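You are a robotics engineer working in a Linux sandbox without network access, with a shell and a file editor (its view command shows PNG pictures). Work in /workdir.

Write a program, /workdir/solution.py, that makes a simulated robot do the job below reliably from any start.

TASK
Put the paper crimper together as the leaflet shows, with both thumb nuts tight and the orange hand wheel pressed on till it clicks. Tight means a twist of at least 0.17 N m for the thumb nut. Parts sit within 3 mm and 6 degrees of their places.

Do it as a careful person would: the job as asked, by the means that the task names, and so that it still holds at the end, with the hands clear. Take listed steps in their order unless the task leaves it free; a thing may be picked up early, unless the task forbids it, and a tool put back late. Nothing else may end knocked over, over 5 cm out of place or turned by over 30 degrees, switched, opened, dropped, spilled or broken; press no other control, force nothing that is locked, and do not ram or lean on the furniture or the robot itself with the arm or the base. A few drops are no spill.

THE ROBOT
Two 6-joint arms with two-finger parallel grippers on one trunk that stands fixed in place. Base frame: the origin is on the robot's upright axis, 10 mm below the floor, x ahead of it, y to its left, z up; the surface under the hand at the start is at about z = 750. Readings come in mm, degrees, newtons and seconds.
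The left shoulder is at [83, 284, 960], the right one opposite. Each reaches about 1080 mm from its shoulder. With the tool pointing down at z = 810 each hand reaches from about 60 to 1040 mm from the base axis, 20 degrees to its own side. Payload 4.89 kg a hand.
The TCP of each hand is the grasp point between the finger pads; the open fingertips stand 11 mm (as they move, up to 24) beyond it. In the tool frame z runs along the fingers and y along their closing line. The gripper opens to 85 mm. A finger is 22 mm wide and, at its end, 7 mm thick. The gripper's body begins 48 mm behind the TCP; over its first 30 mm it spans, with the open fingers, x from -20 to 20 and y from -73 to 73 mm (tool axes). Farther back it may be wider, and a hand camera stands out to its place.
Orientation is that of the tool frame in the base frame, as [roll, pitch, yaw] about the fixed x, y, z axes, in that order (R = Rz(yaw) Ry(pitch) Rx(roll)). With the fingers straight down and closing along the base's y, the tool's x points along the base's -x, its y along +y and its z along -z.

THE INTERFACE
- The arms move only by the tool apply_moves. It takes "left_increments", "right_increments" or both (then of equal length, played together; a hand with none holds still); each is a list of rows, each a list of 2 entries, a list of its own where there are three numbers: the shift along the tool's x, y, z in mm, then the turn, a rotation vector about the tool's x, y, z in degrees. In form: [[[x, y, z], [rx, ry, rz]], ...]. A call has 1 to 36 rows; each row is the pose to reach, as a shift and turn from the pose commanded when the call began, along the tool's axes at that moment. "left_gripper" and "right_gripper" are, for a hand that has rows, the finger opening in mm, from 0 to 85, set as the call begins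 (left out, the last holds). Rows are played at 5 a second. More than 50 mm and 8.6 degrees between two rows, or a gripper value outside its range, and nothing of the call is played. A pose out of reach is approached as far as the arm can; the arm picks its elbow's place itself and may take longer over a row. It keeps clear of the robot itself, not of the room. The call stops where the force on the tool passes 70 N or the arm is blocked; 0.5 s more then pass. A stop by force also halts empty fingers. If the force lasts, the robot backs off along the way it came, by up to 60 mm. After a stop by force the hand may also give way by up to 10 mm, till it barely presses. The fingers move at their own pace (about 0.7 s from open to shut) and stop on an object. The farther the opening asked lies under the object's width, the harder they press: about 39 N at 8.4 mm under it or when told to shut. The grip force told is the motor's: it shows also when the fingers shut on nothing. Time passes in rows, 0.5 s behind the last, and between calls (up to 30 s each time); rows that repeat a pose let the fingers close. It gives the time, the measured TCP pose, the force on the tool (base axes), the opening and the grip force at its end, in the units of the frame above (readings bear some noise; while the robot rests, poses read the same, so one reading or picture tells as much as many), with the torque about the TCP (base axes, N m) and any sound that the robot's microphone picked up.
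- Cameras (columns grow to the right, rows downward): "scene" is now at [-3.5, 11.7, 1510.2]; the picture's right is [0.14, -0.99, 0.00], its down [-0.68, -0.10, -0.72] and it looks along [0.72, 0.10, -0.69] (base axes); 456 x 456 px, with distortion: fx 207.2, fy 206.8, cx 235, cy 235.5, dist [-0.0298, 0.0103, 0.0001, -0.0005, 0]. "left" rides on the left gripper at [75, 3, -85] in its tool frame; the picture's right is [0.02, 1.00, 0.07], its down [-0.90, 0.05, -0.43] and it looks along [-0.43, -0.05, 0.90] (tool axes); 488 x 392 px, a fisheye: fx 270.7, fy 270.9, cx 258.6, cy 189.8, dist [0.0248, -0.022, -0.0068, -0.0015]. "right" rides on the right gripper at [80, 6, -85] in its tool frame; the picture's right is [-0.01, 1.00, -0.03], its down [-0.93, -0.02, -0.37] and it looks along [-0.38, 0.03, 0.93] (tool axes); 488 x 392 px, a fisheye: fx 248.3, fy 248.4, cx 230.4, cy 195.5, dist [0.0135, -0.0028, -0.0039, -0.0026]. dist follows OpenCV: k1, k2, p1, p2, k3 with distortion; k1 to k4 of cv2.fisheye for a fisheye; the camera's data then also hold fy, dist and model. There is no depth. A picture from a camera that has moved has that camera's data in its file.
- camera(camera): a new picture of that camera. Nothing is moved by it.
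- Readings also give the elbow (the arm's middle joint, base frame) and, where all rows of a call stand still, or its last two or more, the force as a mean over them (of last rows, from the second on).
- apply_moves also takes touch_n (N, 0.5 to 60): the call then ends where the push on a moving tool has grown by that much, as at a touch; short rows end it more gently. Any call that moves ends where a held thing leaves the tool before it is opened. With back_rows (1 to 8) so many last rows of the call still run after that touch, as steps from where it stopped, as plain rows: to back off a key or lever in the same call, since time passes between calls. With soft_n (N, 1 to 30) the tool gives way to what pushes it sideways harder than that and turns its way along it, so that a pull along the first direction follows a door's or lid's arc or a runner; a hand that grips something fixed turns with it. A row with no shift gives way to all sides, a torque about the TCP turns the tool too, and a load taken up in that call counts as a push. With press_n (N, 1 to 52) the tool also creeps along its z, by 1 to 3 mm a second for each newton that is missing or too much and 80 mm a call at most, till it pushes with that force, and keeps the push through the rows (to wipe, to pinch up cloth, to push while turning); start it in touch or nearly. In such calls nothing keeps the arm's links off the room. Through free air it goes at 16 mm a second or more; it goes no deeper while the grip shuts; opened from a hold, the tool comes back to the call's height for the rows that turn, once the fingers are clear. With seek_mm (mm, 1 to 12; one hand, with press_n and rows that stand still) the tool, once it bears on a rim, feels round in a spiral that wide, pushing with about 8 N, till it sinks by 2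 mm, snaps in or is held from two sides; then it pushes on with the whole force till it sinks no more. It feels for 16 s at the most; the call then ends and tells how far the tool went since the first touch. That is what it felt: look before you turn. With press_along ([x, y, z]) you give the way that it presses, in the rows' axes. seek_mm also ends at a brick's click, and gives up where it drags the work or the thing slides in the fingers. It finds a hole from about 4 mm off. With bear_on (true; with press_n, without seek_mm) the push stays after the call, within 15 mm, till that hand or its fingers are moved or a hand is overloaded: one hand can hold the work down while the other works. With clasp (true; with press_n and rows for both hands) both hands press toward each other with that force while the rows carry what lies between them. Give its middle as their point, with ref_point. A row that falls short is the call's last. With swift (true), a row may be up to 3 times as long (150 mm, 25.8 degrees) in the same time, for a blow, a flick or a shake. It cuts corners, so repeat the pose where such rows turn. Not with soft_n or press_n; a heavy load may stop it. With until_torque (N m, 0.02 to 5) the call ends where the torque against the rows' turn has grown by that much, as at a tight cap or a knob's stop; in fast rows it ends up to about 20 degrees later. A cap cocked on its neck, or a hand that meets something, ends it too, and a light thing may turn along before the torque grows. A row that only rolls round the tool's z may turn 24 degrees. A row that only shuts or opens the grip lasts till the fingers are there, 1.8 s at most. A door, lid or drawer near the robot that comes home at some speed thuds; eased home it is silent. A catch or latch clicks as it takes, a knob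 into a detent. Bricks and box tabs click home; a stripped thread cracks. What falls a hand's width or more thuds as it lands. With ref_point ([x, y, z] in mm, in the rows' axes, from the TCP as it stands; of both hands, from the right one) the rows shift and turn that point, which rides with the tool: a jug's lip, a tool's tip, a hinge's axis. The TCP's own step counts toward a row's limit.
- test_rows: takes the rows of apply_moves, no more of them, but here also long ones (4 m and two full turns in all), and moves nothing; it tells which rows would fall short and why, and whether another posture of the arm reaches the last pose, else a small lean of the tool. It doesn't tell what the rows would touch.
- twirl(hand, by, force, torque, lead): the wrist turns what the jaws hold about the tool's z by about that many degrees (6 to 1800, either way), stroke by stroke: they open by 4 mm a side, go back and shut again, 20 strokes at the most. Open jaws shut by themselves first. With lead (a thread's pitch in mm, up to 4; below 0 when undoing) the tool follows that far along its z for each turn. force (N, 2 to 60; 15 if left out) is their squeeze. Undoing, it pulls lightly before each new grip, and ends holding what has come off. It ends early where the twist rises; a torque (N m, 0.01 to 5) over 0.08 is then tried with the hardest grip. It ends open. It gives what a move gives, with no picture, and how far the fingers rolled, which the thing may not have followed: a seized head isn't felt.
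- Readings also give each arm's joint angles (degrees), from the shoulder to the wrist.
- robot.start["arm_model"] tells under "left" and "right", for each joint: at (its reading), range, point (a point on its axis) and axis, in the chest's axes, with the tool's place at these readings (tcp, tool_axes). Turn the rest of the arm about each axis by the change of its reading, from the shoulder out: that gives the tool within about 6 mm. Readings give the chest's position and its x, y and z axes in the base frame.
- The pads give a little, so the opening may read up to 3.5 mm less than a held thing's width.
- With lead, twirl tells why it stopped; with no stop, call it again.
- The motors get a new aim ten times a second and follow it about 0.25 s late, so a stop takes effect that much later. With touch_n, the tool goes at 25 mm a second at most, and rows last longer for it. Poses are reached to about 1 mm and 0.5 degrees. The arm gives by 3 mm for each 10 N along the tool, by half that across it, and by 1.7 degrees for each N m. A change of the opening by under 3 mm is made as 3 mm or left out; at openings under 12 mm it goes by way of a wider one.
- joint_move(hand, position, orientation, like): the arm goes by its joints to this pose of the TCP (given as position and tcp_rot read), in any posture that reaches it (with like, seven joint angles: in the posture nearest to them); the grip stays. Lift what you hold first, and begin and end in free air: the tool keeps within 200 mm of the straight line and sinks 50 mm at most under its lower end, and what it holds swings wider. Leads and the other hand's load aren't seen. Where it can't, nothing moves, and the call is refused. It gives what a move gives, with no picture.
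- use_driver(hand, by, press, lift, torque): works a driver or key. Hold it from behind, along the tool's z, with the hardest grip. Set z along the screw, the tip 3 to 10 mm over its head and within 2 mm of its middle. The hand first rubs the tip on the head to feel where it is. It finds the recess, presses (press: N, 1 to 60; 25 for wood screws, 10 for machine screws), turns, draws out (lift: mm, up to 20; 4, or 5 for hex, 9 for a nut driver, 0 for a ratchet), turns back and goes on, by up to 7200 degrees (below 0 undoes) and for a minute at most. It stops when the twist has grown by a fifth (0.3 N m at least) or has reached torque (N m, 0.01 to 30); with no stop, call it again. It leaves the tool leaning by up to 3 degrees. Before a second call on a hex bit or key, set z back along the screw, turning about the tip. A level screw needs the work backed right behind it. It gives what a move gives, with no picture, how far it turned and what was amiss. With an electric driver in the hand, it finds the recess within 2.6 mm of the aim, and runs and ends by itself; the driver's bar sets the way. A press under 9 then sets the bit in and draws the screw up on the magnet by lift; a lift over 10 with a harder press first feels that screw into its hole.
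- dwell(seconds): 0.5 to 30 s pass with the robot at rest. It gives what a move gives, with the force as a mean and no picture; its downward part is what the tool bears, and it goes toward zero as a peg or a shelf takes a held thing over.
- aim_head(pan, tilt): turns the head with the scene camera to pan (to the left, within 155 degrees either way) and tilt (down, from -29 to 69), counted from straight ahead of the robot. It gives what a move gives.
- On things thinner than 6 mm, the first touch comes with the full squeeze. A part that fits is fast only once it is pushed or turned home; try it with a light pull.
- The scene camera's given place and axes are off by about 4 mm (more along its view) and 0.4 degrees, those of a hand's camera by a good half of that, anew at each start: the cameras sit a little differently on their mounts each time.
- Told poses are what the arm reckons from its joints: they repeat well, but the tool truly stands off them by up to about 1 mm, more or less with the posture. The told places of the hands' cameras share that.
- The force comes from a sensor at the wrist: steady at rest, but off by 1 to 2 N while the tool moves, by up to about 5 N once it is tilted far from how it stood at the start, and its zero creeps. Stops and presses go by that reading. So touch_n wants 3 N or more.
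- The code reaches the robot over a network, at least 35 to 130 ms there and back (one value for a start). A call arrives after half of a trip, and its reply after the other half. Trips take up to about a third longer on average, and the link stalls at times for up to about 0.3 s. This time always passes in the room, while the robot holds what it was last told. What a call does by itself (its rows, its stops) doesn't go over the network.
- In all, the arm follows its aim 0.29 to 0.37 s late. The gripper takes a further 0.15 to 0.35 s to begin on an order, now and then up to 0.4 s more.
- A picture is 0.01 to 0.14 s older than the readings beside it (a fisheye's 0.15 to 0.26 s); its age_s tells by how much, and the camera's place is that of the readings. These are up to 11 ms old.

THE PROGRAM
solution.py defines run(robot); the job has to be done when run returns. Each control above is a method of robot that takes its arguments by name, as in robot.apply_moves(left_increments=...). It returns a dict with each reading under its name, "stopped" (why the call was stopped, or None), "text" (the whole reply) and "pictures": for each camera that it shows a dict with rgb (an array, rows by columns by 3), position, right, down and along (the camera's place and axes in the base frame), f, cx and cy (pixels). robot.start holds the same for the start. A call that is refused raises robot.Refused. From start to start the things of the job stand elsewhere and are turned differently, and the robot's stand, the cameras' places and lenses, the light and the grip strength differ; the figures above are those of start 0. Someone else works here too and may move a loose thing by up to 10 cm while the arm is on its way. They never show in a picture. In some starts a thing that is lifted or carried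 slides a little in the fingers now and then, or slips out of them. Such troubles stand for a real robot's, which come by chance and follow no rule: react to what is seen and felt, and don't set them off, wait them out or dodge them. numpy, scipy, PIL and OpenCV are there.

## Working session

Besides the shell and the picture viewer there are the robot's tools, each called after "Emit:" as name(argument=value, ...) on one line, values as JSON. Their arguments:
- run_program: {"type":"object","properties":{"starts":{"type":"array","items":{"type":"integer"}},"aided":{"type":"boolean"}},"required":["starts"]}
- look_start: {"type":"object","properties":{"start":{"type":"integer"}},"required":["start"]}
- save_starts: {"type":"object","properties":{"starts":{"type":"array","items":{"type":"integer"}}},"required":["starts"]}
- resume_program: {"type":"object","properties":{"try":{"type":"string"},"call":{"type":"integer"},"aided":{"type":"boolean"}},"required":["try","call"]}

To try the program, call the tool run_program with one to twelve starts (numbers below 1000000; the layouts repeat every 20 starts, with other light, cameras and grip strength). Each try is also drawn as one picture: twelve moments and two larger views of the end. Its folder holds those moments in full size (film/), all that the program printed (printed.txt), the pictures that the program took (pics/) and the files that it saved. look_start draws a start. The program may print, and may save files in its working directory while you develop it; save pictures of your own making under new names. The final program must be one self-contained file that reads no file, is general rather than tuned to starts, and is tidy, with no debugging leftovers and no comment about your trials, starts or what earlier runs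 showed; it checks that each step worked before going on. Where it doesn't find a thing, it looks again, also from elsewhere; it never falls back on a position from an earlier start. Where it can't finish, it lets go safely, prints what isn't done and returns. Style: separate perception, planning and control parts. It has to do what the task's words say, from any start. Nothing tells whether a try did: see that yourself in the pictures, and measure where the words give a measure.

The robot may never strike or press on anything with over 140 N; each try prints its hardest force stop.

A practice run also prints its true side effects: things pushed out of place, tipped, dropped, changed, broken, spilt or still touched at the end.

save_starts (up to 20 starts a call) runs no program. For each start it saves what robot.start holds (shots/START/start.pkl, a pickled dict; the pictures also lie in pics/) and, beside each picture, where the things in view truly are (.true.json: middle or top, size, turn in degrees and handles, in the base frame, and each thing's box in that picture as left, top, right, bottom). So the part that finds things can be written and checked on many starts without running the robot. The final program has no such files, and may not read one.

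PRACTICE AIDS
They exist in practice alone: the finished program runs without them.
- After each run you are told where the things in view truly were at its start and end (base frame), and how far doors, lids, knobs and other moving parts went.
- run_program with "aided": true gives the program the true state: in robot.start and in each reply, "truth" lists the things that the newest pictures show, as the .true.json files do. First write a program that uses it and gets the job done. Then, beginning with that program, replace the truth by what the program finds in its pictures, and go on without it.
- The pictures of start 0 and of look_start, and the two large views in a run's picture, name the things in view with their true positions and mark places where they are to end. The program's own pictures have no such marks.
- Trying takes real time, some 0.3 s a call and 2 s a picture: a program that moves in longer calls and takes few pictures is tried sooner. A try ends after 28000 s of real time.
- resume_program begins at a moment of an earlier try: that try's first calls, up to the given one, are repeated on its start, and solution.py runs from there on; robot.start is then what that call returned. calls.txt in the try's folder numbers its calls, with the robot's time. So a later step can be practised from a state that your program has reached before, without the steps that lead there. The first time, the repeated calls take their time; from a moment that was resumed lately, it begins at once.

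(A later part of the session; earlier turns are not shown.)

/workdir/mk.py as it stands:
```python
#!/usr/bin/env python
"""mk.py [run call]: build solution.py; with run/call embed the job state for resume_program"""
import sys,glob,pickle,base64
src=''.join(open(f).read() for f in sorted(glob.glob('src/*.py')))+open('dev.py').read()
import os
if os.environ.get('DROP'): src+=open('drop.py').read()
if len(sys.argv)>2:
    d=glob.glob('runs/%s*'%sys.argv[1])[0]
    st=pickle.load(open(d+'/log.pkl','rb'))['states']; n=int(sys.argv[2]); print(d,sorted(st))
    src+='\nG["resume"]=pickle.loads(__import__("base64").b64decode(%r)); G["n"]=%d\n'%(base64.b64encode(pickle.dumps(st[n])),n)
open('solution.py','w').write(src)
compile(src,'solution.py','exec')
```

```bash
cd /workdir && sed -n 1,270p src/60*.py
```

```text
# ======================================================================================
# The job
# ======================================================================================

TABLE_HEIGHT = 755.0
TRAVEL_HEIGHT = 165.0
MOST_TRIES = 15
TIGHT = 0.17  # N m


class Load:
    """A part in a hand, with its pose in the tool's axes and the tool pose at which it was picked up."""

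    def __init__(self, hand, kind, held, origin):
        self.hand, self.kind, self.held, self.origin = hand, kind, held, origin
        self.width, self.first_sight = hand.opening, None

    @property
    def pose(self):
        return self.hand.pose @ self.held

    def tool_for(self, place):
        return place @ inverse(self.held)

    @property
    def lost(self):
        return self.hand.opening < 4

    def check(self):
        if self.lost:
            raise Setback(f"the {self.kind.name} has left the fingers")

    def look(self):
        """A view past the part, which has to sit in the fingers as it did at first."""
        self.check()
        view, shape = self.hand.look(), self.kind.shape
        own = [view.relative_to(self.hand.pose)]
        before = self.first_sight.pose if self.first_sight else self.held
        fit = Fit(shape, own, refine(shape, own, before, [1.5, 0.3, 0.1, 0.2, 0.3, 0.3]))
        self.first_sight = self.first_sight or fit
        log('held', self, fit, before)
        slid = fit.support < 0.45 or gap(fit.pose, before)[0] > 1.8
        if fit.support < self.first_sight.support - 0.1:
            places = before[:3, 3] + lattice(fenced(-8, 8, 1), [0], fenced(-8, 10, 1)).reshape(-1, 3)
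            trials = [(turn(angle * Y) @ before[:3, :3], places) for angle in fenced(-18, 18, 3)]
            slid = slid or match(shape, own, trials, [3, 0.3, 3, 0.2, 5, 0.3], 2).support > fit.support + 0.11
        if slid:
            raise Setback("it has slid in the fingers")
        return view.past([(shape, self.pose)])


class Job:
    def __init__(self, robot):
        self.link = Link(robot)
        self.left, self.right = self.hands = [Hand(self.link, 0), Hand(self.link, 1)]
        self.bench = self.planner = self.load = None

    def run(self):
        self.take_stock()
        tries = collections.Counter()
        while self.to_fit():
            kind = self.to_fit()[0]
            if tries[kind] >= MOST_TRIES:
                raise Setback(f"the {kind.name} could not be fitted")
            try:
                self.attempt(kind)
                tries[kind] += 1
            except Setback as setback:
                print(f"{kind.name}: {setback}")
                tries[kind] += setback.weight
        self.clear_hands()

    def to_fit(self):
        return [kind for kind in self.bench.kinds for _ in self.open_seats(kind)]

    def still_to_do(self):
        return "all parts" if self.bench is None else ", ".join(kind.name for kind in self.to_fit()) or "nothing"

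    def give_up(self):
        for step in (self.free_hands, self.clear_hands) if self.bench else ():
            with contextlib.suppress(Setback):
                step()

    # ---------------------------------------------------------------------- getting about

    def lifted(self, tool):
        return moved(tool, max(self.bench.board[2, 3] + TRAVEL_HEIGHT - tool[2, 3], 0) * Z)

    def rise(self, hand):
        """Draws the hand out from among the things and up."""
        stops, hand.way_out = [] if hand.way_out is None else [hand.way_out], None
        if stops or gap(hand.pose, self.lifted(hand.pose))[0] > 5:
            hand.go(*stops, self.lifted((stops or [hand.pose])[0]), step=25)

    def travel(self, hand, goal, opening=None):
        """Goes up, across and down."""
        self.rise(hand)
        hand.go(self.lifted(goal), goal, opening=opening)

    def park(self, hand):
        spot = pose(self.bench.board[:3, 3] + (-60, 320 * hand.side, 290), DOWN)
        if gap(hand.pose, spot)[0] > 10:
            self.travel(hand, spot)

    def make_way_for(self, hand):
        self.park(self.hands[1 - hand.arm])

    def clear_hands(self):
        for hand in sorted(self.hands, key=lambda h: h.pose[2, 3]):
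            self.park(hand)

    def hand_near(self, place):
        return self.left if place[1] > self.bench.board[1, 3] else self.right

    def look_at(self, hand, target, distance, yaw, tilt):
        axes = pointing(heading(self.bench.board[:3, 1]) + yaw * hand.side, tilt)
        return self.look_from(hand, hand.aiming(target, distance, axes))

    def look_from(self, hand, tool):
        self.rise(hand)
        with contextlib.suppress(OutOfReach):
            self.travel(hand, self.lifted(tool), WIDE_OPEN)
        return hand.look()

    def survey(self, hand, variant=0):
        """Views of this hand's half of the board."""
        spots = (((70, 85, 0, -5), (70, -125, 0, 0), (250, -125, 0, 15), (250, 85, 0, 0), (210, 70, -70, 0)),
                 ((40, 110, 70, -10), (40, -150, 70, 0), (200, -150, -70, 0), (330, -40, 30, -5), (200, 110, -70, -10)))
        return [self.look_at(hand, carry(self.bench.board, (-x * hand.side, y + 30, 0)), 290, yaw, tilt)
                for x, y, yaw, tilt in spots[variant]]

    # ---------------------------------------------------------------------- finding things

    def take_stock(self):
        """Finds the board and the frame, gauges the cameras on the frame, and finds the parts."""
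        self.bench = Bench(*self.glance(), 1.0)
        self.clear_hands()
        calibration = None
        for hand in self.hands:
            middle = self.bench.frame[:3, 3] + 40 * Z
            views = [self.look_at(hand, middle, *aim) for aim in ((230, -80, -20), (200, -30, 20), (260, 30, -25), (200, 80, 15))]
            if calibration is None:
                fit, scale = find_frame(views, self.bench.frame[:3, 3], (0.92, 0.97, 1.02), fenced(-20, 20, 4))
                if fit is None:
                    raise Setback("the frame is not to be seen")
                calibration = Calibration(fit.pose, scale)
            calibration.views += [(hand.arm, view) for view in views + self.survey(hand)]
            calibration.fit((5, 4, 3, 3, 2, 2))
            calibration.touches[hand.arm] = self.touch_pedestal(hand, calibration)
            self.park(hand)
        calibration.fit((2, 2, 1.5))
        for hand in self.hands:
            hand.offset, hand.mount_error = calibration.offsets[hand.arm], calibration.mount_error(hand.arm)
        views = [calibration.corrected(*entry) for entry in calibration.views]
        board = moved(self.bench.board, (calibration.frame[2, 3] - self.bench.board[2, 3]) * Z)
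        board = refine(board_shape().scaled(calibration.scale), views, board, [30, 30, 0.01, 0.01, 0.01, 5], (16, 12, 8, 4, 2))
        self.bench = Bench(board, calibration.frame, calibration.scale)
        self.planner = Planner(self.bench)
        log('cal', self, calibration)
        if not self.bench.track_frame(views):
            raise Setback("the frame's edges are not to be made out")
        self.bench.update(views)

    def glance(self):
        for pan, tilt in ((0, 50), (0, 40), (25, 50), (-25, 50)):
            self.link.do("aim_head", pan=pan, tilt=tilt)
            data = self.link.picture("scene")
            layout = rough_layout(View(Picture(data), told_camera(data)), TABLE_HEIGHT)
            if layout:
                return layout
        raise Setback("the board with the frame is not to be seen")

    def touch_pedestal(self, hand, calibration):
        top = carry(calibration.frame, calibration.scale * np.array([0, PEDESTAL_Y, PEDESTAL_TOP]))
        self.travel(hand, pose(top + (tip_reach(0) + 12) * Z, pointing(heading(calibration.frame[:3, 1]))), 0)
        if not hand.feel(-22 * Z, 4, 1.5):
            raise Setback("the frame's pedestal is not where it seemed to be")
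        hand.play([moved(hand.pose, -Z)] * 2)
        return hand.pose[2, 3] - tip_reach(0)

    def view_frame(self, hand):
        """Measures the frame anew, from two sides. Gives the views."""
        self.make_way_for(hand)
        for distance in (215, 320, 215):
            middle = carry(self.bench.frame, (0, -10, 45))
            views = [self.look_at(hand, middle, distance, yaw, 0) for yaw in (-55, 55)]
            if self.bench.track_frame(views) and np.linalg.norm(carry(self.bench.frame, (0, -10, 45)) - middle) < 20:
                return views
        raise Setback("the frame is not to be seen")

    def find(self, kind):
        """A loose part of this kind; if one of them is missing, the hands look round first."""
        for variant, hand in itertools.product((0, 1), sorted(self.hands, key=lambda h: h.pose[2, 3])):
            if not self.bench.missing(kind):
                break
            views = self.view_frame(hand)
            for seat in self.open_seats(kind):
                self.bench.seek_at_seat(kind, seat, views)
            if self.bench.missing(kind):
                self.bench.update(views + self.survey(hand, variant))
        for part in self.bench.loose:
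            if part.kind is kind:
                return part
        raise NotFound("none is to be seen")

    # ---------------------------------------------------------------------- one part

    def open_seats(self, kind):
        return [seat for seat in kind.seats if not any(seat is taken for _, taken in self.bench.fitted)]

    def attempt(self, kind):
        """Brings a part into its seat or, if it lies awkwardly, to a better place."""
        if self.load is not None:
            hand = self.load.hand
            self.free_hands()
            self.inspect(hand)
        part = self.find(kind)
        hand = self.hand_near(part.place - 90 * Y * (kind.name == WHEEL))
        seat = min(self.open_seats(kind), key=lambda s: s[0, 3] * hand.side) if part.seat is None else part.seat
        self.make_way_for(hand)
        if part.seat is None or kind.name not in (NUT, WHEEL):
            pick = self.approach(hand, part, seat)
            if pick is None:
                return self.drag(hand, part)
            self.take(hand, pick)
            if pick.goal is not None:
                return self.lay_down(pick.goal)
            if pick.grip.underhand:
                return self.turn_over()
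            self.line_up(seat)
        else:
            self.bench.loose.remove(part)
        if kind.name == WHEEL:
            self.press_wheel_on(seat)
        elif kind.name == NUT:
            self.screw_nut_on(hand, part, seat)
        else:
            self.insert(seat, 1.6)
            if kind.roller:
                hand.centre(self.bench.frame[:3, 0])
            self.let_go()
        self.planner.tried.clear()
        self.bench.fitted.append((kind, seat))
        self.inspect(hand, seat)

    def plan(self, hand, part, seat):
        handing_over = part.kind.name == WHEEL and hand is self.left
        pick = None if handing_over else self.planner.for_seat(hand, part, seat)
        pick = pick or self.planner.for_turning(hand, part)
        return pick or self.planner.for_laying(hand, part, 0 if handing_over else hand.side)

    def approach(self, hand, part, seat):
        """Looks at the part from close by, and ends with the open fingers over it. Gives the pick, if there is one."""
        for looks in range(3):
            pick = self.plan(hand, part, seat)
            if pick is None:
                return None
            hover = backed(pick.tool, HOVER)
            if looks and max(gap(hand.pose, hover)) < 14:
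                return pick
            aside = pose(part.place, pointing(lean_and_yaw(hover[:3, :3])[1]))
            aside = min((aside @ pose((-30, 110 * side, 0)) for side in SIDES),
                        key=lambda p: np.linalg.norm(p[:3, 3] - carry(self.bench.board, (-120 * hand.side, -60, 0))))
            views = [self.look_from(hand, aside)]
            self.travel(hand, hover, pick.opening)
            views.append(hand.look())
            self.bench.update(views)
            if part not in self.bench.loose:
```

```bash
cd /workdir && sed -n 271,520p src/60*.py; cat dev.py drop.py
```

```text
                raise Setback("it is not where it was")
        return self.plan(hand, part, seat)

    def reach_down(self, hand, tool, opening):
        """Brings the open fingers round a part, feeling their way."""
        if max(gap(hand.pose, backed(tool, HOVER))) > 14:
            self.travel(hand, backed(tool, HOVER), opening)
        hand.way_out = backed(tool, HOVER - 15)
        hand.go(hand.way_out, opening=opening)
        for distance in (8, 0):
            if hand.feel(backed(tool, distance)[:3, 3] - hand.pose[:3, 3], 5, 5):
                raise Setback("the fingers met something")

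    def close_on(self, hand, width):
        opening = hand.opening
        hand.grip(0)
        if not -3.5 < hand.opening - width < 1.5:
            log('closed', hand.opening, width)
            hand.grip(opening)
            raise Setback("the fingers did not close on it squarely")

    def take(self, hand, pick):
        kind = pick.part.kind
        self.planner.tried.append(pick.tool)
        self.bench.forget(pick.part)
        self.reach_down(hand, pick.tool, pick.opening)
        if gap(hand.pose, pick.tool)[0] > 3 or not self.bench.lies_there(pick.part, hand.look()):
            raise Setback("it is not between the fingers")
        self.close_on(hand, pick.grip.width)
        log('take', self, hand, pick)
        held = inverse(pick.grip.tool)
        held[[0, 2], 3] = (inverse(hand.pose) @ pick.pose)[[0, 2], 3]
        self.load = Load(hand, kind, held, hand.pose)
        hand.way_out = moved(hand.pose, 12 * Z)
        if pick.goal is None:
            self.load.look()

    def drag(self, hand, part):
        """Draws a part that can't be gripped into the open."""
        tool, shift = self.planner.for_dragging(hand, part)
        self.bench.forget(part)
        if tool is None:
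            raise Setback("there is no room to get at it")
        self.travel(hand, moved(tool, 18 * Z), 0)
        if hand.feel(-24 * Z, 4):
            hand.rub(-Z, [share * shift for share in fenced(0, 1, 0.07)])

    def let_go(self):
        self.load.hand.grip(self.load.width + RELEASE)
        self.load = None

    def lay_down(self, tool):
        load, hand = self.load, self.load.hand
        self.travel(hand, moved(tool, 45 * Z))
        load.check()
        hand.feel(-35 * Z, 5, 5) or hand.feel(-24 * Z, 4)
        self.bench.loose.append(Part(load.kind, load.pose))
        self.let_go()
        hand.way_out = backed(hand.pose, 30)

    def turn_over(self):
        """Gives the held part to the other hand, face to face, which lays it down the other way up."""
        load, giver, taker = self.load, self.load.hand, self.hands[1 - self.load.hand.arm]
        meeting, hold = self.planner.meeting(giver, load.kind, load.held)
        self.travel(giver, meeting)
        load.check()
        self.reach_down(taker, load.pose @ hold, load.width + 16)
        self.close_on(taker, load.kind.size[1])
        self.load = Load(taker, load.kind, inverse(hold), load.origin)
        giver.grip(load.width + 16)
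        giver.way_out, taker.way_out = backed(giver.pose, HOVER), None
        self.park(giver)
        self.free_hands()

    def free_hands(self):
        """Lays down what is still held."""
        load = self.load
        if load is not None and not load.lost:
            self.make_way_for(load.hand)
            tools = (self.planner.laying(load.hand, Room(self.bench), load.kind, face, moved(inverse(load.held), 7 * face[2]),
                                         load.width, load.hand.side) for face in load.kind.faces)
            self.lay_down(next((tool for tool in tools if tool is not None), load.origin))
        self.load = None

    def line_up(self, seat):
        """Holds the part high over the way into its seat, sure of how it sits in the fingers and of the frame."""
        load, hand = self.load, self.load.hand

        def hover():
            self.travel(hand, self.lifted(self.before(seat, load.kind.lead + 20)))

        hover()
        if not self.bench.frame_stands(load.look()):
            self.view_frame(self.hands[1 - hand.arm])
            self.make_way_for(hand)
            hover()
            load.look()

    def before(self, seat, distance):
        """The tool pose that holds the part that far before its seat."""
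        return self.load.tool_for(self.bench.frame @ moved(seat, -distance * self.load.kind.way))

    def insert(self, seat, tolerance):
        """Brings the held part to its seat, or so near it; where it is held up, it feels round and starts anew."""
        load, hand, kind = self.load, self.load.hand, self.load.kind
        way = self.bench.frame[:3, :3] @ kind.way
        hand.way_out = self.before(seat, kind.lead + 14)
        hand.feel(hand.way_out[:3, 3] - hand.pose[:3, 3], 6, 5)
        for _ in range(2):
            load.look()
            hand.settle(self.before(seat, kind.lead + 4))
            self.push_toward(seat, way, tolerance)
            log('insert', self, '(0, 0)', self.short_of(seat))
            if self.short_of(seat) > max(kind.lead - 4, tolerance) and not kind.roller:
                hand.seek(way)
                log('insert', self, 'seek', self.short_of(seat))
            if self.short_of(seat) > tolerance or kind.roller:
                hand.wiggle(way, np.cross(way, self.bench.frame[:3, 1]) * (3.8 if kind.roller else 2.2))
                log('insert', self, 'wiggle', self.short_of(seat))
            if self.short_of(seat) < -2 - tolerance:
                raise Setback("there is nothing to bear it in its seat")
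            if self.short_of(seat) < tolerance:
                return
            hand.go(moved(hand.pose, min(self.short_of(seat) - kind.lead - 8, 0) * way), step=5)
        raise Setback("it does not go into its seat")

    def short_of(self, seat):
        """How far the held part has yet to go."""
        self.load.check()
        return (seat - inverse(self.bench.frame) @ self.load.pose)[:3, 3] @ self.load.kind.way

    def push_toward(self, seat, way, tolerance):
        """Pushes lightly for as long as the part gets on."""
        hand, before = self.load.hand, math.inf
        while tolerance < self.short_of(seat) < before - 0.7:
            before = self.short_of(seat)
            hand.feel((before + 3) * way, 4)
            self.load.check()
            hand.play([moved(hand.pose, 1.5 * way)] * 2)

    def inspect(self, hand, seat=None):
        """Draws the hand back, and sees that this seat is filled and the unfastened feed plate still sits in its own."""
        doubts = [entry for entry in self.bench.fitted if entry[1] is seat or entry[0].name == PLATE]
        for looking in (hand, self.hands[1 - hand.arm]):
            views = self.view_frame(looking)
            doubts = [entry for entry in doubts if not self.bench.is_seated(*entry, views)]
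            if not doubts:
                return
        self.bench.fitted = [entry for entry in self.bench.fitted if not any(entry is doubt for doubt in doubts)]
        raise Setback(f"the {doubts[0][0].name} is not seen in its seat")

    # ---------------------------------------------------------------------- nuts and wheel

    def screw_nut_on(self, hand, nut, seat):
        """Sets the nut on its stud, unless it is there already, runs it down and tightens it.

        The grip is no harder than need be, or the nut chatters on its thread and shakes the frame.
        """
        if self.load is None:
            stud = moved(self.bench.frame @ seat, (nut.place - carry(self.bench.frame, seat[:3, 3])) * Z)
            centred = stud @ pose((tip_reach(NUT_FLATS) - 3) * Z, pointing(90))
            self.reach_down(hand, centred, NUT_FLATS + 14)
        else:
            hand.grip(self.load.width - 3.5)
            self.insert(seat, nut.kind.lead - 3)
            centred = hand.pose @ pose(self.load.held[:3, 3] * (1, 1, 0))
            self.let_go()
        hand.settle(centred)
        for _ in range(6):
            if self.link.do("twirl", hand=hand.name, by=1800, lead=0.8, torque=0.06) and self.tighten(hand):
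                return
        raise Setback("it does not come tight")

    def tighten(self, hand):
        """Turns the nut on, with a harder grip each time that the fingers slip. Tells whether it came tight."""
        square, opening, most = moved(hand.pose, vector=45 * round(1 - hand.wrist_turn(hand.pose) / 45) * Z), hand.opening, 0
        for force in (33, 45, 60):
            hand.go(square)
            hand.settle(square)
            most = max(most, hand.wrench(NUT_FLATS * self.bench.scale, force, 1.6 * TIGHT))
            hand.grip(opening)
            if not 0.4 * TIGHT < most < 1.5 * TIGHT:
                break
        return most > 1.15 * TIGHT

    def press_wheel_on(self, seat):
        """Presses the wheel on with the right hand while the left fingertips back the shaft's other end."""
        self.set_fingertips(self.left, -SHORT_END)
        if self.load is not None:
            self.link.sounds.clear()
            self.insert(seat, self.load.kind.lead - 5)
            self.press_till_click()
            self.let_go()
        if not self.clicked():
            self.set_fingertips(self.right, LONG_END + 12)
            self.press_till_click()
        if not self.clicked():
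            raise Setback("it has not clicked")

    def set_fingertips(self, hand, x):
        """Brings the shut fingertips against what is about at this place on the long roller's axis."""
        frame = self.bench.frame
        inward = hand.side * frame[:3, 0]
        end = frame @ pose(self.bench.scale * np.array([x, 0, LOWER_AXIS]), pointing(90 + 90 * hand.side, 60))
        self.travel(hand, moved(end, -12 * inward) @ pose((-11, 0, -tip_reach(0))), 0)
        hand.way_out = moved(hand.pose, -10 * inward)
        hand.feel(16 * inward, 3, 1)

    def press_till_click(self):
        def apart():
            return gap(self.left.pose, self.right.pose)[0]

        idle, start, pushed = self.right.force, apart(), 0.0
        for _ in range(24):
            if self.clicked() or pushed > 54 or apart() < start - 12:
                break
            self.squeeze(5)
            pushed = (self.right.force - idle) @ self.bench.frame[:3, 0]
            log('press', self)
        log('pressed', float(pushed), start - apart())
        self.squeeze(-pushed - 3)

    def clicked(self):
        return any("snap" in sound or "click" in sound for sound in self.link.sounds)

    def squeeze(self, force):
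        """Moves both hands toward each other along the shaft, by as much as they yield under this force."""
        rows = {}
        for hand in self.hands:
            shift = GIVE * (hand.side * force * self.bench.frame[:3, 0] @ hand.pose[:3, :3])
            rows[hand.name + "_increments"] = [[(share * shift).tolist(), [0, 0, 0]] for share in (0.5, 1, 1)]
        self.link.do("apply_moves", **rows)


def run(robot):
    job = Job(robot)
    try:
        job.run()
    except Setback as setback:
        print(f"Not finished: {setback}. Still to be fitted: {job.still_to_do()}.")
        job.give_up()


import pickle,time,traceback
np.set_printoptions(precision=1,suppress=True,linewidth=200)
_f=open('dev.txt','w'); _print=print; G=dict(n=0,views=[],t=0)
def out(*a): _print('[%d]'%G['n'],*a,file=_f,flush=True)
def print(*a): _print('[%d]'%G['n'],*a); out('!!',*a)
def extra(o): return [l for l in o['text'].split('\n') if not l.startswith(('left_','right_','chest','head pan','t:','stops so far')) and 'joints allow' not in l and 'changed by as much' not in l]
_do=Link.do
def do(self,action,**kw):
    G['n']+=1; r=_do(self,action,**kw); ex=extra(self.readings)
    if ex: out('  ',action,self.readings['t'],ex)
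    return r
Link.do=do
_pic=Link.picture
def picture(self,c):
    G['n']+=1; r=self.robot.camera(camera=c); G['truth']=r.get('truth'); return r['pictures'][c]
Link.picture=picture
_look=Hand.look
def look(self):
    v=_look(self); j=G['job']; b=j.bench
    G['views'].append(dict(n=G['n'],arm=self.arm,pic={q:getattr(v.picture,q) for q in('rgb','focal','centre','dist','fisheye')},camera=v.camera,tool=self.pose,w=self.opening,state=state(j),truth=G['truth'],joints=self.reading('joint angles'))); return v
Hand.look=look
def state(j):
    b=j.bench
    return dict(board=b.board,frame=b.frame,scale=b.scale,loose=[(p.kind.name,p.pose) for p in b.loose],fitted=[(k.name,[s is x for x in k.seats].index(True)) for k,s in b.fitted],load=j.load and (j.load.hand.arm,j.load.kind.name,j.load.held,j.load.width),hands=[{q:getattr(h,q) for q in('arm','name','side','shoulder','crank','offset','mount_error','mount','strength')} for h in j.hands])
def dpose(a,b): return '%s %s'%(b[:3,3]-a[:3,3],turn_vector(b[:3,:3]@a[:3,:3].T))
def log(what,*a):
    if what=='check':
        p,f,n=a
        if min(f.support,n.support)<.58 or gap(f.pose,p.pose)[0]>2: out('  check',p.kind.name,p.place,'sup %.2f %.2f'%(f.support,n.support),dpose(p.pose,f.pose))
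    elif what=='seek':
        k,seed,th,f=a
        if f.support>.45: out('  seek',k.name,f.pose[:3,3],int(th),'sup %.2f tilt %.0f'%(f.support,angle_between(f.pose[:3,2],Z)))
    elif what=='frame': b,f=a; out('  frame',carry(inverse(b.frame),f.pose[:3,3])[:2],'%.1f sup %.2f'%(turn_vector(f.pose[:3,:3]@b.frame[:3,:3].T)[2],f.support))
    elif what=='seated':
        if a[0].name!=PLATE or a[5]==1 or a[1].support<.7 or a[4]>1.5: out('  seated',a[0].name,'sup %.2f'%a[1].support,dpose(a[3],inverse(a[2])@a[1].pose),'%.1f'%a[4])
    elif what=='held': out('  held',a[0].kind.name,dpose(a[2],a[1].pose),'sup %.2f w %.1f'%(a[1].support,a[0].hand.opening))
    elif what=='cal': out('cal',a[1].frame[:3,3],'%.4f'%a[1].scale,a[1].mounts.ravel(),a[1].offsets[0],carry(inverse(a[1].frame),a[0].bench.board[:3,3]))
    elif what=='take': j,h,p=a; out('TAKE',p.part.kind.name,h.name,p.part.place,'lean %.0f'%lean_of(p.tool),'hold',inverse(p.grip.tool)[:3,3],'open %.0f w %.1f/%.1f'%(p.opening,h.opening,p.grip.width),'err',carry(inverse(p.tool),h.pose[:3,3]),'LAY' if p.goal is not None else '')
    elif what=='insert': out('  insert',a[0].load.kind.name,a[1],'short %.1f'%a[2],a[0].load.hand.force)
    elif what=='reach':
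        G['n']+=1
        if 'short' in a[1]: out('  unreachable',a[0][:3,3],backed(a[0],242)[:3,3],a[1][28:90])
    elif what=='bed':
        if a[3]>2.2: out('  bed',a[0].name,dpose(a[1],a[2]),'%.1f'%a[3])
    elif what=='press': out('  press',a[0].right.force@a[0].bench.frame[:3,:3],a[0].left.force@a[0].bench.frame[:3,:3])
    else: out('  ',what,*['%.2f'%x if isinstance(x,float) else x for x in a])
_att=Job.attempt
def attempt(self,kind):
    G.setdefault('states',{})[G['n']]=state(self); out('ATTEMPT',kind.name,'t',self.link.readings['t'],'cpu %.0f'%time.process_time()); return _att(self,kind)
Job.attempt=attempt
_init=Job.__init__
def restore(self,st,link):
    self.link=link; self.hands=[]
    for d in st['hands']:
        h=Hand.__new__(Hand); h.strength=39.; h.__dict__.update(d); h.link=link; h.way_out=None; self.hands.append(h)
    self.left,self.right=self.hands
    b=self.bench=Bench(st['board'],st['frame'],st['scale']); K={k.name:k for k in b.kinds}
    b.loose=[Part(K[n],p) for n,p in st['loose']]; b.fitted=[(K[n],K[n].seats[i]) for n,i in st['fitted']]
    self.planner=Planner(b); self.load=None
    self.take_stock=lambda: None
def init(self,robot):
    G['job']=self
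    if 'resume' in G:
        Hand.__init__=lambda *a: None
        _init(self,robot); restore(self,G['resume'],self.link)
    else: _init(self,robot)
Job.__init__=init
_run=run
def run(robot):
    try: _run(robot)
    finally: pickle.dump(dict(views=G['views'],states=G.get('states')),open('log.pkl','wb'))


# ---- harness: drop every part once on its first carry
_line_up=Job.line_up
def line_up(self,seat):
    n=len(self.bench.fitted); load=self.load; hand=load.hand
    if n not in G.setdefault('dropped',set([len(G['resume']['fitted'])] if 'resume' in G else [])):
        G['dropped'].add(n); rng=np.random.default_rng(n+int(self.bench.scale*300)*20+int(self.bench.frame[0,3]))
        if rng.uniform()>(0,0,0,.5,.5,0,.5,.7,0,1,1,.7,1)[n]: return _line_up(self,seat)
        self.rise(hand); way=[hand.pose]+hand.way(hand.pose,self.lifted(self.before(seat,load.kind.lead+20)),40)
        i=int(.8*rng.uniform()**1.5*len(way)); hand.play([moved(p,-rng.uniform(0,30)*Z*(i==0)) for p in way[:i+1]])
        hand.play([hand.pose@spin(rng.uniform(-4,4,3))]*2)
        out('DROP',load.kind.name,i,len(way)); hand.grip(load.width+8); hand.grip(0); self.link.do('dwell',seconds=3)
        self.link.picture('scene')
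        for t in G['truth'] or []:
            if load.kind.name in t['name']: out('   lies',carry(inverse(self.bench.frame),t['centre']),t['yaw'],t['tilt'])
        raise Setback('dropped by harness')
    return _line_up(self,seat)
Job.line_up=line_up
```

```bash
cd /workdir && python mk.py && cat lib.py && cat t58.py && cat t61.py && cat seg.sh rep.sh && ls runs | tail -30 && nproc
```

```text
import glob,pickle,time,sys
for f in sorted(glob.glob('/workdir/src/*.py')): exec(compile(open(f).read(),f,'exec'))
from cam import grid, Cam
np.set_printoptions(precision=2,suppress=True,linewidth=170)
STARTS=[0,1,2,3,5,6,7,8,9,11,14,16,19]
def load(s):
    return pickle.load(open(f'/workdir/runs/{"009" if s==0 else "010"}_start{s}/log.pkl','rb'))
def rawview(v): return View(Picture(v['data']),told_camera(v['data']),[(gripper_shape(v['w']),v['tool'])])
def truthk(D): return [t for t in D['truth'] if 'board' in t['name']][0]['size'][0]/660
def getcal(s):
    c=pickle.load(open(f'/workdir/cal/{s}.pkl','rb')); cal=Calibration(c['frame'],c['scale']); cal.mounts,cal.offsets=c['mounts'],c['offsets']; return cal
def draw(view,items,C,w=60,ppm=4,gain=.7):
    z=unit(C-view.eye); x=-view.camera[:3,0]; x=unit(x-z*(x@z)); y=np.cross(z,x); d=np.linalg.norm(C-view.eye)
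    w,h=(w,w) if np.isscalar(w) else w
    u,v=np.meshgrid((np.arange(int(w*ppm))-w*ppm/2)/ppm,(np.arange(int(h*ppm))-h*ppm/2)/ppm)
    im=sample(view.picture.rgb,view.project(C+u[...,None]*x+v[...,None]*y),cv2.INTER_CUBIC); im=(255*(im/255.)**gain).astype(np.uint8)
    for it,col in zip(items,[(255,0,0),(0,255,0),(255,255,0)]*9):
        q=Outline(view,*it).points-view.eye; q=q/(q@z)[:,None]*d
        for a,b in zip(q@x*ppm+w*ppm/2,q@y*ppm+h*ppm/2):
            a,b=int(round(a)),int(round(b))
            if 0<=a<im.shape[1] and 0<=b<im.shape[0]: im[b,a]=col
    return im
def truthpose_err(part,T,k):
    c=carry(part.pose,(part.kind.shape.lo+part.kind.shape.hi)/2)
    t=min([t for t in T if t['name'] not in('leaflet','blue project board')],key=lambda t:np.linalg.norm(c-t['centre']))
    return t,np.linalg.norm(c-t['centre'])
def log(*a): pass
def loadrun(r):
    d=glob.glob('/workdir/runs/%s*'%r)[0]; return pickle.load(open(d+'/log.pkl','rb'))
def mkview(v,withload=True):
    p=Picture.__new__(Picture); p.__dict__.update(v['pic'])
    view=View(p,v['camera'],[(gripper_shape(v['w']),v['tool'])])
    ld=v['state']['load']
    if ld and withload:
        K={k.name:k for k in kit(v['state']['scale'])}; view=view.past([(K[ld[1]].shape,v['tool']@ld[2])])
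    return view
def mkbench(st):
    b=Bench(st['board'],st['frame'],st['scale']); K=b.K={k.name:k for k in b.kinds}
    b.loose=[Part(K[n],p) for n,p in st['loose']]; b.fitted=[(K[n],K[n].seats[i]) for n,i in st['fitted']]
    return b
class FakeHand(Hand):
    def __init__(self,d,p=None): self.__dict__.update(d); self._p=pose((450,300*self.side,1040),DOWN) if p is None else p
    pose=property(lambda s:s._p)
    def can_reach(self,*g): return True
def mkhands(st): return [FakeHand(d) for d in st['hands']]
exec(open('lib.py').read())
for d in sorted(sum([glob.glob('runs/%s*'%p) for p in sys.argv[1:]],[])):
    D=pickle.load(open(d+'/log.pkl','rb')); n0=min(D['states']); st=D['states'][n0]; t0=time.time()
    views=[]; T={}
    for v in D['views']:
        if v['n']<=n0:
            h=st['hands'][v['arm']]; w=mkview(v); views.append(View(w.picture,moved(w.camera@h['mount_error'],h['offset']),w.blockers))
            T.update({(t['name'],tuple(t['centre'])):t for t in v['truth']})
    b=mkbench(st); b.loose=[]; L=[]
    def log(what,*a):
        if what=='seek': L.append((a[0].name,a[2],a[3]))
    b.update(views); t1=time.time()
    bad=[(p.kind.name,t['name'],round(e,1)) for p in b.loose for t,e in [truthpose_err(p,T.values(),0)] if e>2.2 or p.kind.name not in t['name']]
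    n=len(b.loose); low=min(f.support for _,_,f in L if any(gap(f.pose,p.pose)[0]<5 for p in b.loose) and f.support>.5); L=[]
    b.missing=lambda kind:1
    b.update(views)
    print(d[5:],n,bad,'low %.2f'%low,'%.0fs'%(t1-t0),'| ghosts',[(p.kind.name,carry(inverse(b.frame),p.place).round().tolist()) for p in b.loose[n:]],'%.0fs'%(time.time()-t1),flush=True)
exec(open('lib.py').read())
def case(r,n0,n1,name,which=None):
    global log
    D=loadrun(r); vs=[v for v in D['views'] if n0<=v['n']<=n1][:7]
    st=vs[2]['state']; B=mkbench(st); K=B.K[name]; views=[mkview(v) for v in vs]; t=time.time(); L=[]
    def log(what,*a):
        if what=='seek': L.append((round(float(a[3].support),2),int(a[2])))
    if which is not None: B.loose.remove(sorted([p for p in B.loose if p.kind is K],key=lambda p:p.place[1]*(2*vs[0]['arm']-1))[0])
    old=list(B.loose); B.update(views); new=[p for p in B.loose if p not in old]; t1=time.time()
    print(r,name,sorted(L)[::-1][:3],'t %.0f'%(t1-t))
    for p in new:
        tr,e=truthpose_err(p,[t for v in vs for t in v['truth']],0); h=mkhands(st)[int(p.place[1]<B.board[1,3])]; P=Planner(B)
        a=P.for_seat(h,p,p.kind.seats[0]); b=a or P.for_laying(h,p,h.side)
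        print('   ',p.kind.name,tr['name'],'err %.1f'%e,'pitch %.0f tilt %.0f'%(angle_between(p.pose[:3,0],Z),angle_between(p.pose[:3,2],Z)),tr['tilt'],bool(a),b and (round(lean_of(b.tool)),b.grip.tool[:3,3]),'t %.0f'%(time.time()-t1),flush=True)
    return B,views,new,vs
if __name__=='__main__':
    if sys.argv[1]=='a': case('045_start3',342,400,'long roller'),case('045_start12',373,430,'long roller'),case('045_start16',326,400,'long roller')
    else: case('045_start9',222,260,'brass bearing'),case('045_start9',262,290,'brass bearing'),case('045_start9',306,330,'brass bearing'),case('045_start0',340,360,PLATE),case('045_start18',540,560,'short roller')
#!/bin/bash
cut -c1-${4:-140} runs/$1/dev.txt | awk -F'[][]' "(\$2>=$2 && \$2<=$3)" | sed 's/  */ /g'
#!/bin/bash
# short report of runs matching prefix
for d in runs/$1*; do echo "=== $d $(stat -c %y $d/dev.txt | cut -c12-19)"; grep -v " cal \|  seek\|  held\|  press \|heard: snap\|ATTEMPT\|  check\|twirl\|unreachable\|first touch" $d/dev.txt | python3 -c "
import sys,re
for l in sys.stdin:
    l=l.rstrip(); f=lambda p: float(re.search(p,l).group(1))
    if ' frame [' in l:
        v=[abs(float(x)) for x in re.findall(r'-?\d+\.\d*',l.split('frame')[1])]
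        if max(v[:3])<1.3 and v[3]>.62: continue
    elif 'seated' in l:
        v=[abs(float(x)) for x in re.findall(r'-?\d+\.\d*',l.split('sup')[1])]
        if v[0]>.65 and max(v[1:4])<1.7 and max(v[4:7])<3 and v[7]<1.8: continue
    elif 'stands' in l:
        a,b=map(float,l.split()[-2:])
        if a>.5 and a>.75*b: continue
    elif ' lies ' in l:
        if float(l.split()[2])>.56: continue
    elif 'TAKE' in l:
        if 'LAY' not in l and ('wheel' in l or f(r'lean (\d+)')<5): continue
    elif 'insert' in l and '(0, 0)' in l:
        if f(r'short (-?[0-9.]+)')<(7 if 'nut' in l or 'wheel' in l else 1.65): continue
    print(re.sub(r'  +',' ',l)[:150])
"; done
032_start19
033_start19
034_start19
035_start19
036_start19
037_start9
038_start14
039_start14
040_start14
041_start14
042_start12
042_start13
042_start15
042_start17
042_start18
042_start7
043_start17
044_start18
045_start0
045_start12
045_start16
045_start18
045_start3
045_start9
046_start1
046_start11
046_start13
046_start17
046_start5
046_start8
2
```

```bash
cd /workdir && grep -n "DROP\|!!\|lies \[" runs/046_start17/dev.txt | cut -c1-150; ./seg.sh 046_start17 940 1130 130 | grep -v "press \["
```

```text
53:[151] !! brass bearing: it is not between the fingers
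131:[349] DROP black bearing 0 6
133:[355]    lies [-209.5 -102.2    7.8] 122.0 0
134:[355]    lies [-131.  -175.7    7.8] -102.0 0
135:[355] !! black bearing: dropped by harness
149:[391] !! black bearing: it has slid in the fingers
172:[454] !! black bearing: it has slid in the fingers
178:[470] !! black bearing: it is not where it was
191:[510] !! black bearing: it does not go into its seat
212:[573] DROP bridge 1 25
214:[579]    lies [195.4  59.3  10.7] 108.0 0
215:[579] !! bridge: dropped by harness
236:[641] !! thumb nut: the right hand was stopped: stopped in row 9 (right hand): the held thing left the tool; the commanded pose is now the measure
280:[818] DROP hand wheel 1 18
282:[824]    lies [252.4 -61.5   9.8] 7.0 0
283:[824] !! hand wheel: dropped by harness
296:[864] !! hand wheel: the right hand was stopped: stopped in row 19 (right hand): the held thing left the tool; the commanded pose is now the measu
298:[866] !! hand wheel: the hand wheel has left the fingers
321:[965] !! hand wheel: it is not where it was
354:[1014] !! hand wheel: the right hand was stopped: stopped in row 7 (right hand): the held thing left the tool; the commanded pose is now the measu
359:[1029] !! hand wheel: the frame is not to be seen
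364:[1041] !! hand wheel: the frame is not to be seen
369:[1053] !! hand wheel: the frame is not to be seen
374:[1065] !! hand wheel: the frame is not to be seen
379:[1077] !! hand wheel: the frame is not to be seen
384:[1089] !! hand wheel: the frame is not to be seen
389:[1101] !! hand wheel: the frame is not to be seen
[950] lies 0.75 0.44 0.08
[952] TAKE hand wheel right [ 525.3 -228.9 772.9] lean 35 hold [ 0. 0. 23.7] open 54 w 38.9/39.6 err [ 0.3 0.5 -0.1] LAY
[959] ATTEMPT hand wheel t 1961.1 cpu 170
[965] check hand wheel [ 525. -227.2 762.1] sup 0.82 0.84 [-0.1 -0.5 -4.4] [-0.1 -0.1 -0. ]
[965] bed hand wheel [0. 0. 4.9] [0.3 0.2 0. ] 5.1
[965] seek hand wheel [ 524.9 -227.7 757.7] 0 sup 0.82 tilt 0
[965] bed hand wheel [0. 0. 4.9] [0.3 0.2 0. ] 5.1
[965] !! hand wheel: it is not where it was
[965] ATTEMPT hand wheel t 1971.6 cpu 172
[970] bed hand wheel [0. 0. 4.8] [0.2 0.1 0. ] 4.9
[974] lies 0.79 0.24 0.05
[976] TAKE hand wheel right [ 525.3 -227.7 757.8] lean 25 hold [-0. 0. 23.7] open 54 w 38.9/39.6 err [-0.6 0.1 -0.8] 
[977] held hand wheel [-0.5 0.1 0. ] [-0. 0. 0.] sup 0.78 w 38.9
[980] held hand wheel [-0.7 0. -0. ] [ 0. 0.1 -0. ] sup 0.72 w 38.9
[980] stands 0.45 0.57
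[984] held hand wheel [-0.2 0.1 0. ] [-0. 0.1 0. ] sup 0.66 w 38.9
[989] insert hand wheel (0, 0) short 4.0 [ 0.8 -4.5 -0.2]
[1010] pressed 47.01 14.39
[1014] apply_moves 2050.4 ['stopped in row 7 (right hand): the held thing left the tool; the commanded pose is now the measured
[1014] !! hand wheel: the right hand was stopped: stopped in row 7 (right hand): the held thing left the tool; the commanded pose 
[1014] ATTEMPT hand wheel t 2050.4 cpu 177
[1021] frame [50.9 13. ] 4.8 sup 0.23
[1025] frame [42.1 6.3] -2.8 sup 0.46
[1029] frame [49.5 15.1] 6.6 sup 0.24
[1029] !! hand wheel: the frame is not to be seen
[1029] ATTEMPT hand wheel t 2088.3 cpu 178
[1033] frame [ 0.8 -0.7] 2.0 sup 0.22
[1037] frame [42.4 6.1] -2.7 sup 0.45
[1041] frame [ 1.4 -0.8] 1.9 sup 0.24
[1041] !! hand wheel: the frame is not to be seen
[1041] ATTEMPT hand wheel t 2116.8 cpu 179
[1045] frame [ 1.5 -0.6] 2.1 sup 0.24
[1049] frame [42.4 6. ] -3.1 sup 0.45
[1053] frame [50.6 13.1] 4.6 sup 0.22
[1053] !! hand wheel: the frame is not to be seen
[1053] ATTEMPT hand wheel t 2145.3 cpu 181
[1057] frame [50.4 14.1] 5.6 sup 0.21
[1061] frame [42.4 5.8] -3.1 sup 0.46
[1065] frame [43.4 22.3] 14.8 sup 0.21
[1065] !! hand wheel: the frame is not to be seen
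[1065] ATTEMPT hand wheel t 2173.8 cpu 182
[1069] frame [ 1.3 -0.6] 1.9 sup 0.23
[1073] frame [38.2 21.9] 14.0 sup 0.28
[1077] frame [ 1.1 -0.7] 2.0 sup 0.23
[1077] !! hand wheel: the frame is not to be seen
[1077] ATTEMPT hand wheel t 2202.2 cpu 184
[1081] frame [ 1.1 -0.7] 1.9 sup 0.24
[1085] frame [42.6 6. ] -2.8 sup 0.45
[1089] frame [50.7 13.2] 4.9 sup 0.21
[1089] !! hand wheel: the frame is not to be seen
[1089] ATTEMPT hand wheel t 2230.7 cpu 185
[1093] frame [50.6 14. ] 5.5 sup 0.22
[1097] frame [42.5 6.2] -2.9 sup 0.47
[1101] frame [53.3 26.6] 15.0 sup 0.20
[1101] !! hand wheel: the frame is not to be seen
[1101] ATTEMPT hand wheel t 2259.3 cpu 187
[1105] frame [50. 15.] 6.4 sup 0.23
[1109] frame [44.9 1.4] -7.0 sup 0.70
[1113] frame [0.1 0.2] -0.3 sup 0.68
[1113] at seat 0.29 [ 0.5 2.7 11.3]
[1123] seek hand wheel [ 689.1 -154.2 762.4] 0 sup 0.85 tilt 1
```

```bash
cd /workdir && ./seg.sh 046_start17 824 952 130 | grep -v "press \["; ./seg.sh 046_start17 355 520 130 | grep -v "press \["
```

```text
[824] lies [252.4 -61.5 9.8] 7.0 0
[824] !! hand wheel: dropped by harness
[824] ATTEMPT hand wheel t 1654.8 cpu 76
[828] frame [0.6 0.1] -0.4 sup 0.67
[832] frame [-0.2 0.2] -0.0 sup 0.66
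[832] at seat 0.29 [-0.1 2. -1.5]
[842] seek hand wheel [ 612.8 -246.8 763.5] 0 sup 0.83 tilt 1
[851] lies 0.91 0.79 0.09
[853] TAKE hand wheel right [ 613.8 -247. 762.6] lean 25 hold [-0. 0. 20.7] open 54 w 38.9/39.6 err [-1. 0. -0.2] 
[854] held hand wheel [-0.6 0.1 -0. ] [ 0. -0.1 -0. ] sup 0.84 w 38.9
[857] held hand wheel [-0.9 0.1 -0. ] [ 0. 0. -0.] sup 0.84 w 38.9
[857] stands 0.39 0.62
[862] frame [-0.4 -0.1] 0.4 sup 0.66
[864] apply_moves 1728.2 ['heard: thud', 'stopped in row 19 (right hand): the held thing left the tool; the commanded pose is n
[864] !! hand wheel: the right hand was stopped: stopped in row 19 (right hand): the held thing left the tool; the commanded pose 
[864] ATTEMPT hand wheel t 1728.2 cpu 79
[866] !! hand wheel: the hand wheel has left the fingers
[866] ATTEMPT hand wheel t 1733.4 cpu 79
[871] frame [0.6 0.1] -0.4 sup 0.64
[871] seated feed plate sup 0.70 [-0.1 -0.8 1.9] [ 0.4 -2.1 1.9] 3.1
[876] frame [-0.4 0.1] 0.3 sup 0.65
[876] seated feed plate sup 0.69 [-0.4 -0.5 0. ] [0.6 0.3 1.9] 0.2
[880] frame [-0.1 -0.2] -0.1 sup 0.68
[880] at seat 0.17 [-0.2 0.1 -0.4]
[890] seek hand wheel [ 680.3 -127.8 764.4] 0 sup 0.53 tilt 6
[890] bed hand wheel [ 0. 0. -1.7] [-3.1 4.8 0. ] 3.7
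[890] seek hand wheel [ 679.4 -125.8 772.2] 1 sup 0.85 tilt 91
[890] bed hand wheel [0. 0. 0.8] [1.1 4.9 0. ] 2.6
[902] lies 0.57 0.15 0.07
[904] TAKE hand wheel right [ 679.1 -124.9 772.9] lean 5 hold [ 0. 0. 19.2] open 54 w 39.2/39.6 err [-0.3 -0.2 0.1] LAY
[910] ATTEMPT hand wheel t 1867.1 cpu 140
[937] unreachable [ 524.5 -223.8 788.6] [ 649.5 -159.9 985.7] row 5, 6, 7 (row 5: joint 6 at its end (1 is at the shoulder)
[950] lies 0.75 0.44 0.08
[952] TAKE hand wheel right [ 525.3 -228.9 772.9] lean 35 hold [ 0. 0. 23.7] open 54 w 38.9/39.6 err [ 0.3 0.5 -0.1] LAY
[355] lies [-209.5 -102.2 7.8] 122.0 0
[355] lies [-131. -175.7 7.8] -102.0 0
[355] !! black bearing: dropped by harness
[355] ATTEMPT black bearing t 590.0 cpu 45
[360] frame [0. 0.1] -0.1 sup 0.70
[360] seated feed plate sup 0.68 [ 0.2 -0.9 0.3] [ 0.8 -0.3 -0.7] 0.5
[364] frame [ 0. -0.1] -0.0 sup 0.69
[364] at seat 0.46 [ 0. 0.9 -2.4]
[364] at seat 0.49 [ 0. 1.1 -2.2]
[374] seek black bearing [593.5 216.1 761.5] 0 sup 0.81 tilt 1
[383] lies 0.77 0.44 0.04
[385] TAKE black bearing left [518.4 139.8 760.8] lean 0 hold [ 0. 0. 24.1] open 32 w 17.6/17.9 err [-0.3 0.3 0.2] 
[386] held black bearing [-0.8 -0.2 -0. ] [ 0. -0.1 -0. ] sup 0.69 w 17.6
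[389] held black bearing [ 1.6 -0.2 0. ] [-0. -0.1 -0. ] sup 0.62 w 17.6
[389] stands 0.75 0.78
[391] held black bearing [ 2.2 -0.4 0. ] [-0. 0.1 -0. ] sup 0.63 w 17.6
[391] !! black bearing: it has slid in the fingers
[391] ATTEMPT black bearing t 643.9 cpu 48
[403] frame [-0.1 0.1] -0.0 sup 0.71
[403] seated feed plate sup 0.67 [ 0.2 -0.7 0.1] [ 0.6 0. -0.3] 0.2
[408] bed black bearing [ 0. 0. -1.8] [-3.3 0.4 0. ] 2.7
[412] lies 0.77 0.54 0.13
[414] TAKE black bearing left [594.1 216.2 760.8] lean 0 hold [ 0. 0. 24.1] open 32 w 18.1/17.9 err [ 0.3 -0.9 -0. ] 
[415] held black bearing [-1.2 -0.2 0. ] [-0. 0. 0.] sup 0.65 w 18.1
[418] held black bearing [-0.6 -0.4 0. ] [-0. 0. -0.] sup 0.71 w 18.1
[418] stands 0.72 0.78
[420] held black bearing [-0.5 -0.1 -0. ] [-0. -0.1 0. ] sup 0.70 w 18.1
[425] insert black bearing (0, 0) short -0.4 [ 0.2 -0.7 3.1]
[432] frame [-0.1 -0. ] 0.1 sup 0.69
[432] seated feed plate sup 0.68 [-0.1 -1. 2. ] [-0.3 2.4 -0.7] 3.4
[432] seated black bearing sup 0.74 [ 0.2 -0.4 0.5] [ 2.2 -0.1 -0.4] 0.5
[437] frame [ 0.3 -0.1] -0.1 sup 0.69
[437] ATTEMPT black bearing t 715.3 cpu 49
[446] lies 0.80 0.42 0.10
[448] TAKE black bearing left [537.1 119.3 760.8] lean 0 hold [ 0. 0. 24.1] open 32 w 18.1/17.9 err [ 0.6 -0.3 0.3] 
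[449] held black bearing [-0.7 -0.4 0. ] [ 0. -0. -0.1] sup 0.71 w 18.1
[452] held black bearing [1.3 0.1 0. ] [-0. -0.1 0.1] sup 0.62 w 17.6
[452] stands 0.69 0.72
[454] held black bearing [-0.2 -0.1 -0. ] [ 0. -0. 0.] sup 0.50 w 17.6
[454] !! black bearing: it has slid in the fingers
[454] ATTEMPT black bearing t 738.6 cpu 50
[466] frame [-0.3 0.1] 0.0 sup 0.70
[466] seated feed plate sup 0.68 [ 0.3 -0.8 -0.1] [ 0.5 -0.2 -0.6] 0.1
[470] check black bearing [541.2 230.6 764.2] sup 0.82 0.82 [-1. -0.6 -2.4] [ 0.9 -0.1 0.3]
[470] seek black bearing [540.2 230.1 761.6] 0 sup 0.82 tilt 1
[470] !! black bearing: it is not where it was
[470] ATTEMPT black bearing t 766.0 cpu 51
[479] lies 0.75 0.21 0.04
[481] TAKE black bearing left [540.6 230.2 760.8] lean 0 hold [ 0. 0. 24.1] open 32 w 18.1/17.9 err [-0.3 0. 0.1] 
[482] held black bearing [-0.9 -0.3 0. ] [-0. -0. 0.] sup 0.62 w 18.1
[485] held black bearing [ 1.4 -0.3 0. ] [ 0. -0.1 -0. ] sup 0.64 w 17.6
[485] stands 0.71 0.73
[487] held black bearing [ 1.5 -0.1 0. ] [ 0. -0. -0.] sup 0.62 w 17.6
[496] insert black bearing (0, 0) short 2.1 [-0.3 0.1 4.5]
[497] insert black bearing wiggle short 2.0 [-1.5 0.2 6.8]
[499] held black bearing [1.6 0. 0. ] [ 0. -0. 0.] sup 0.57 w 17.6
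[508] insert black bearing (0, 0) short 2.1 [-0.6 0. 5.6]
[509] insert black bearing wiggle short 2.1 [-0.7 0.3 5.5]
[510] !! black bearing: it does not go into its seat
[510] ATTEMPT black bearing t 829.0 cpu 52
```

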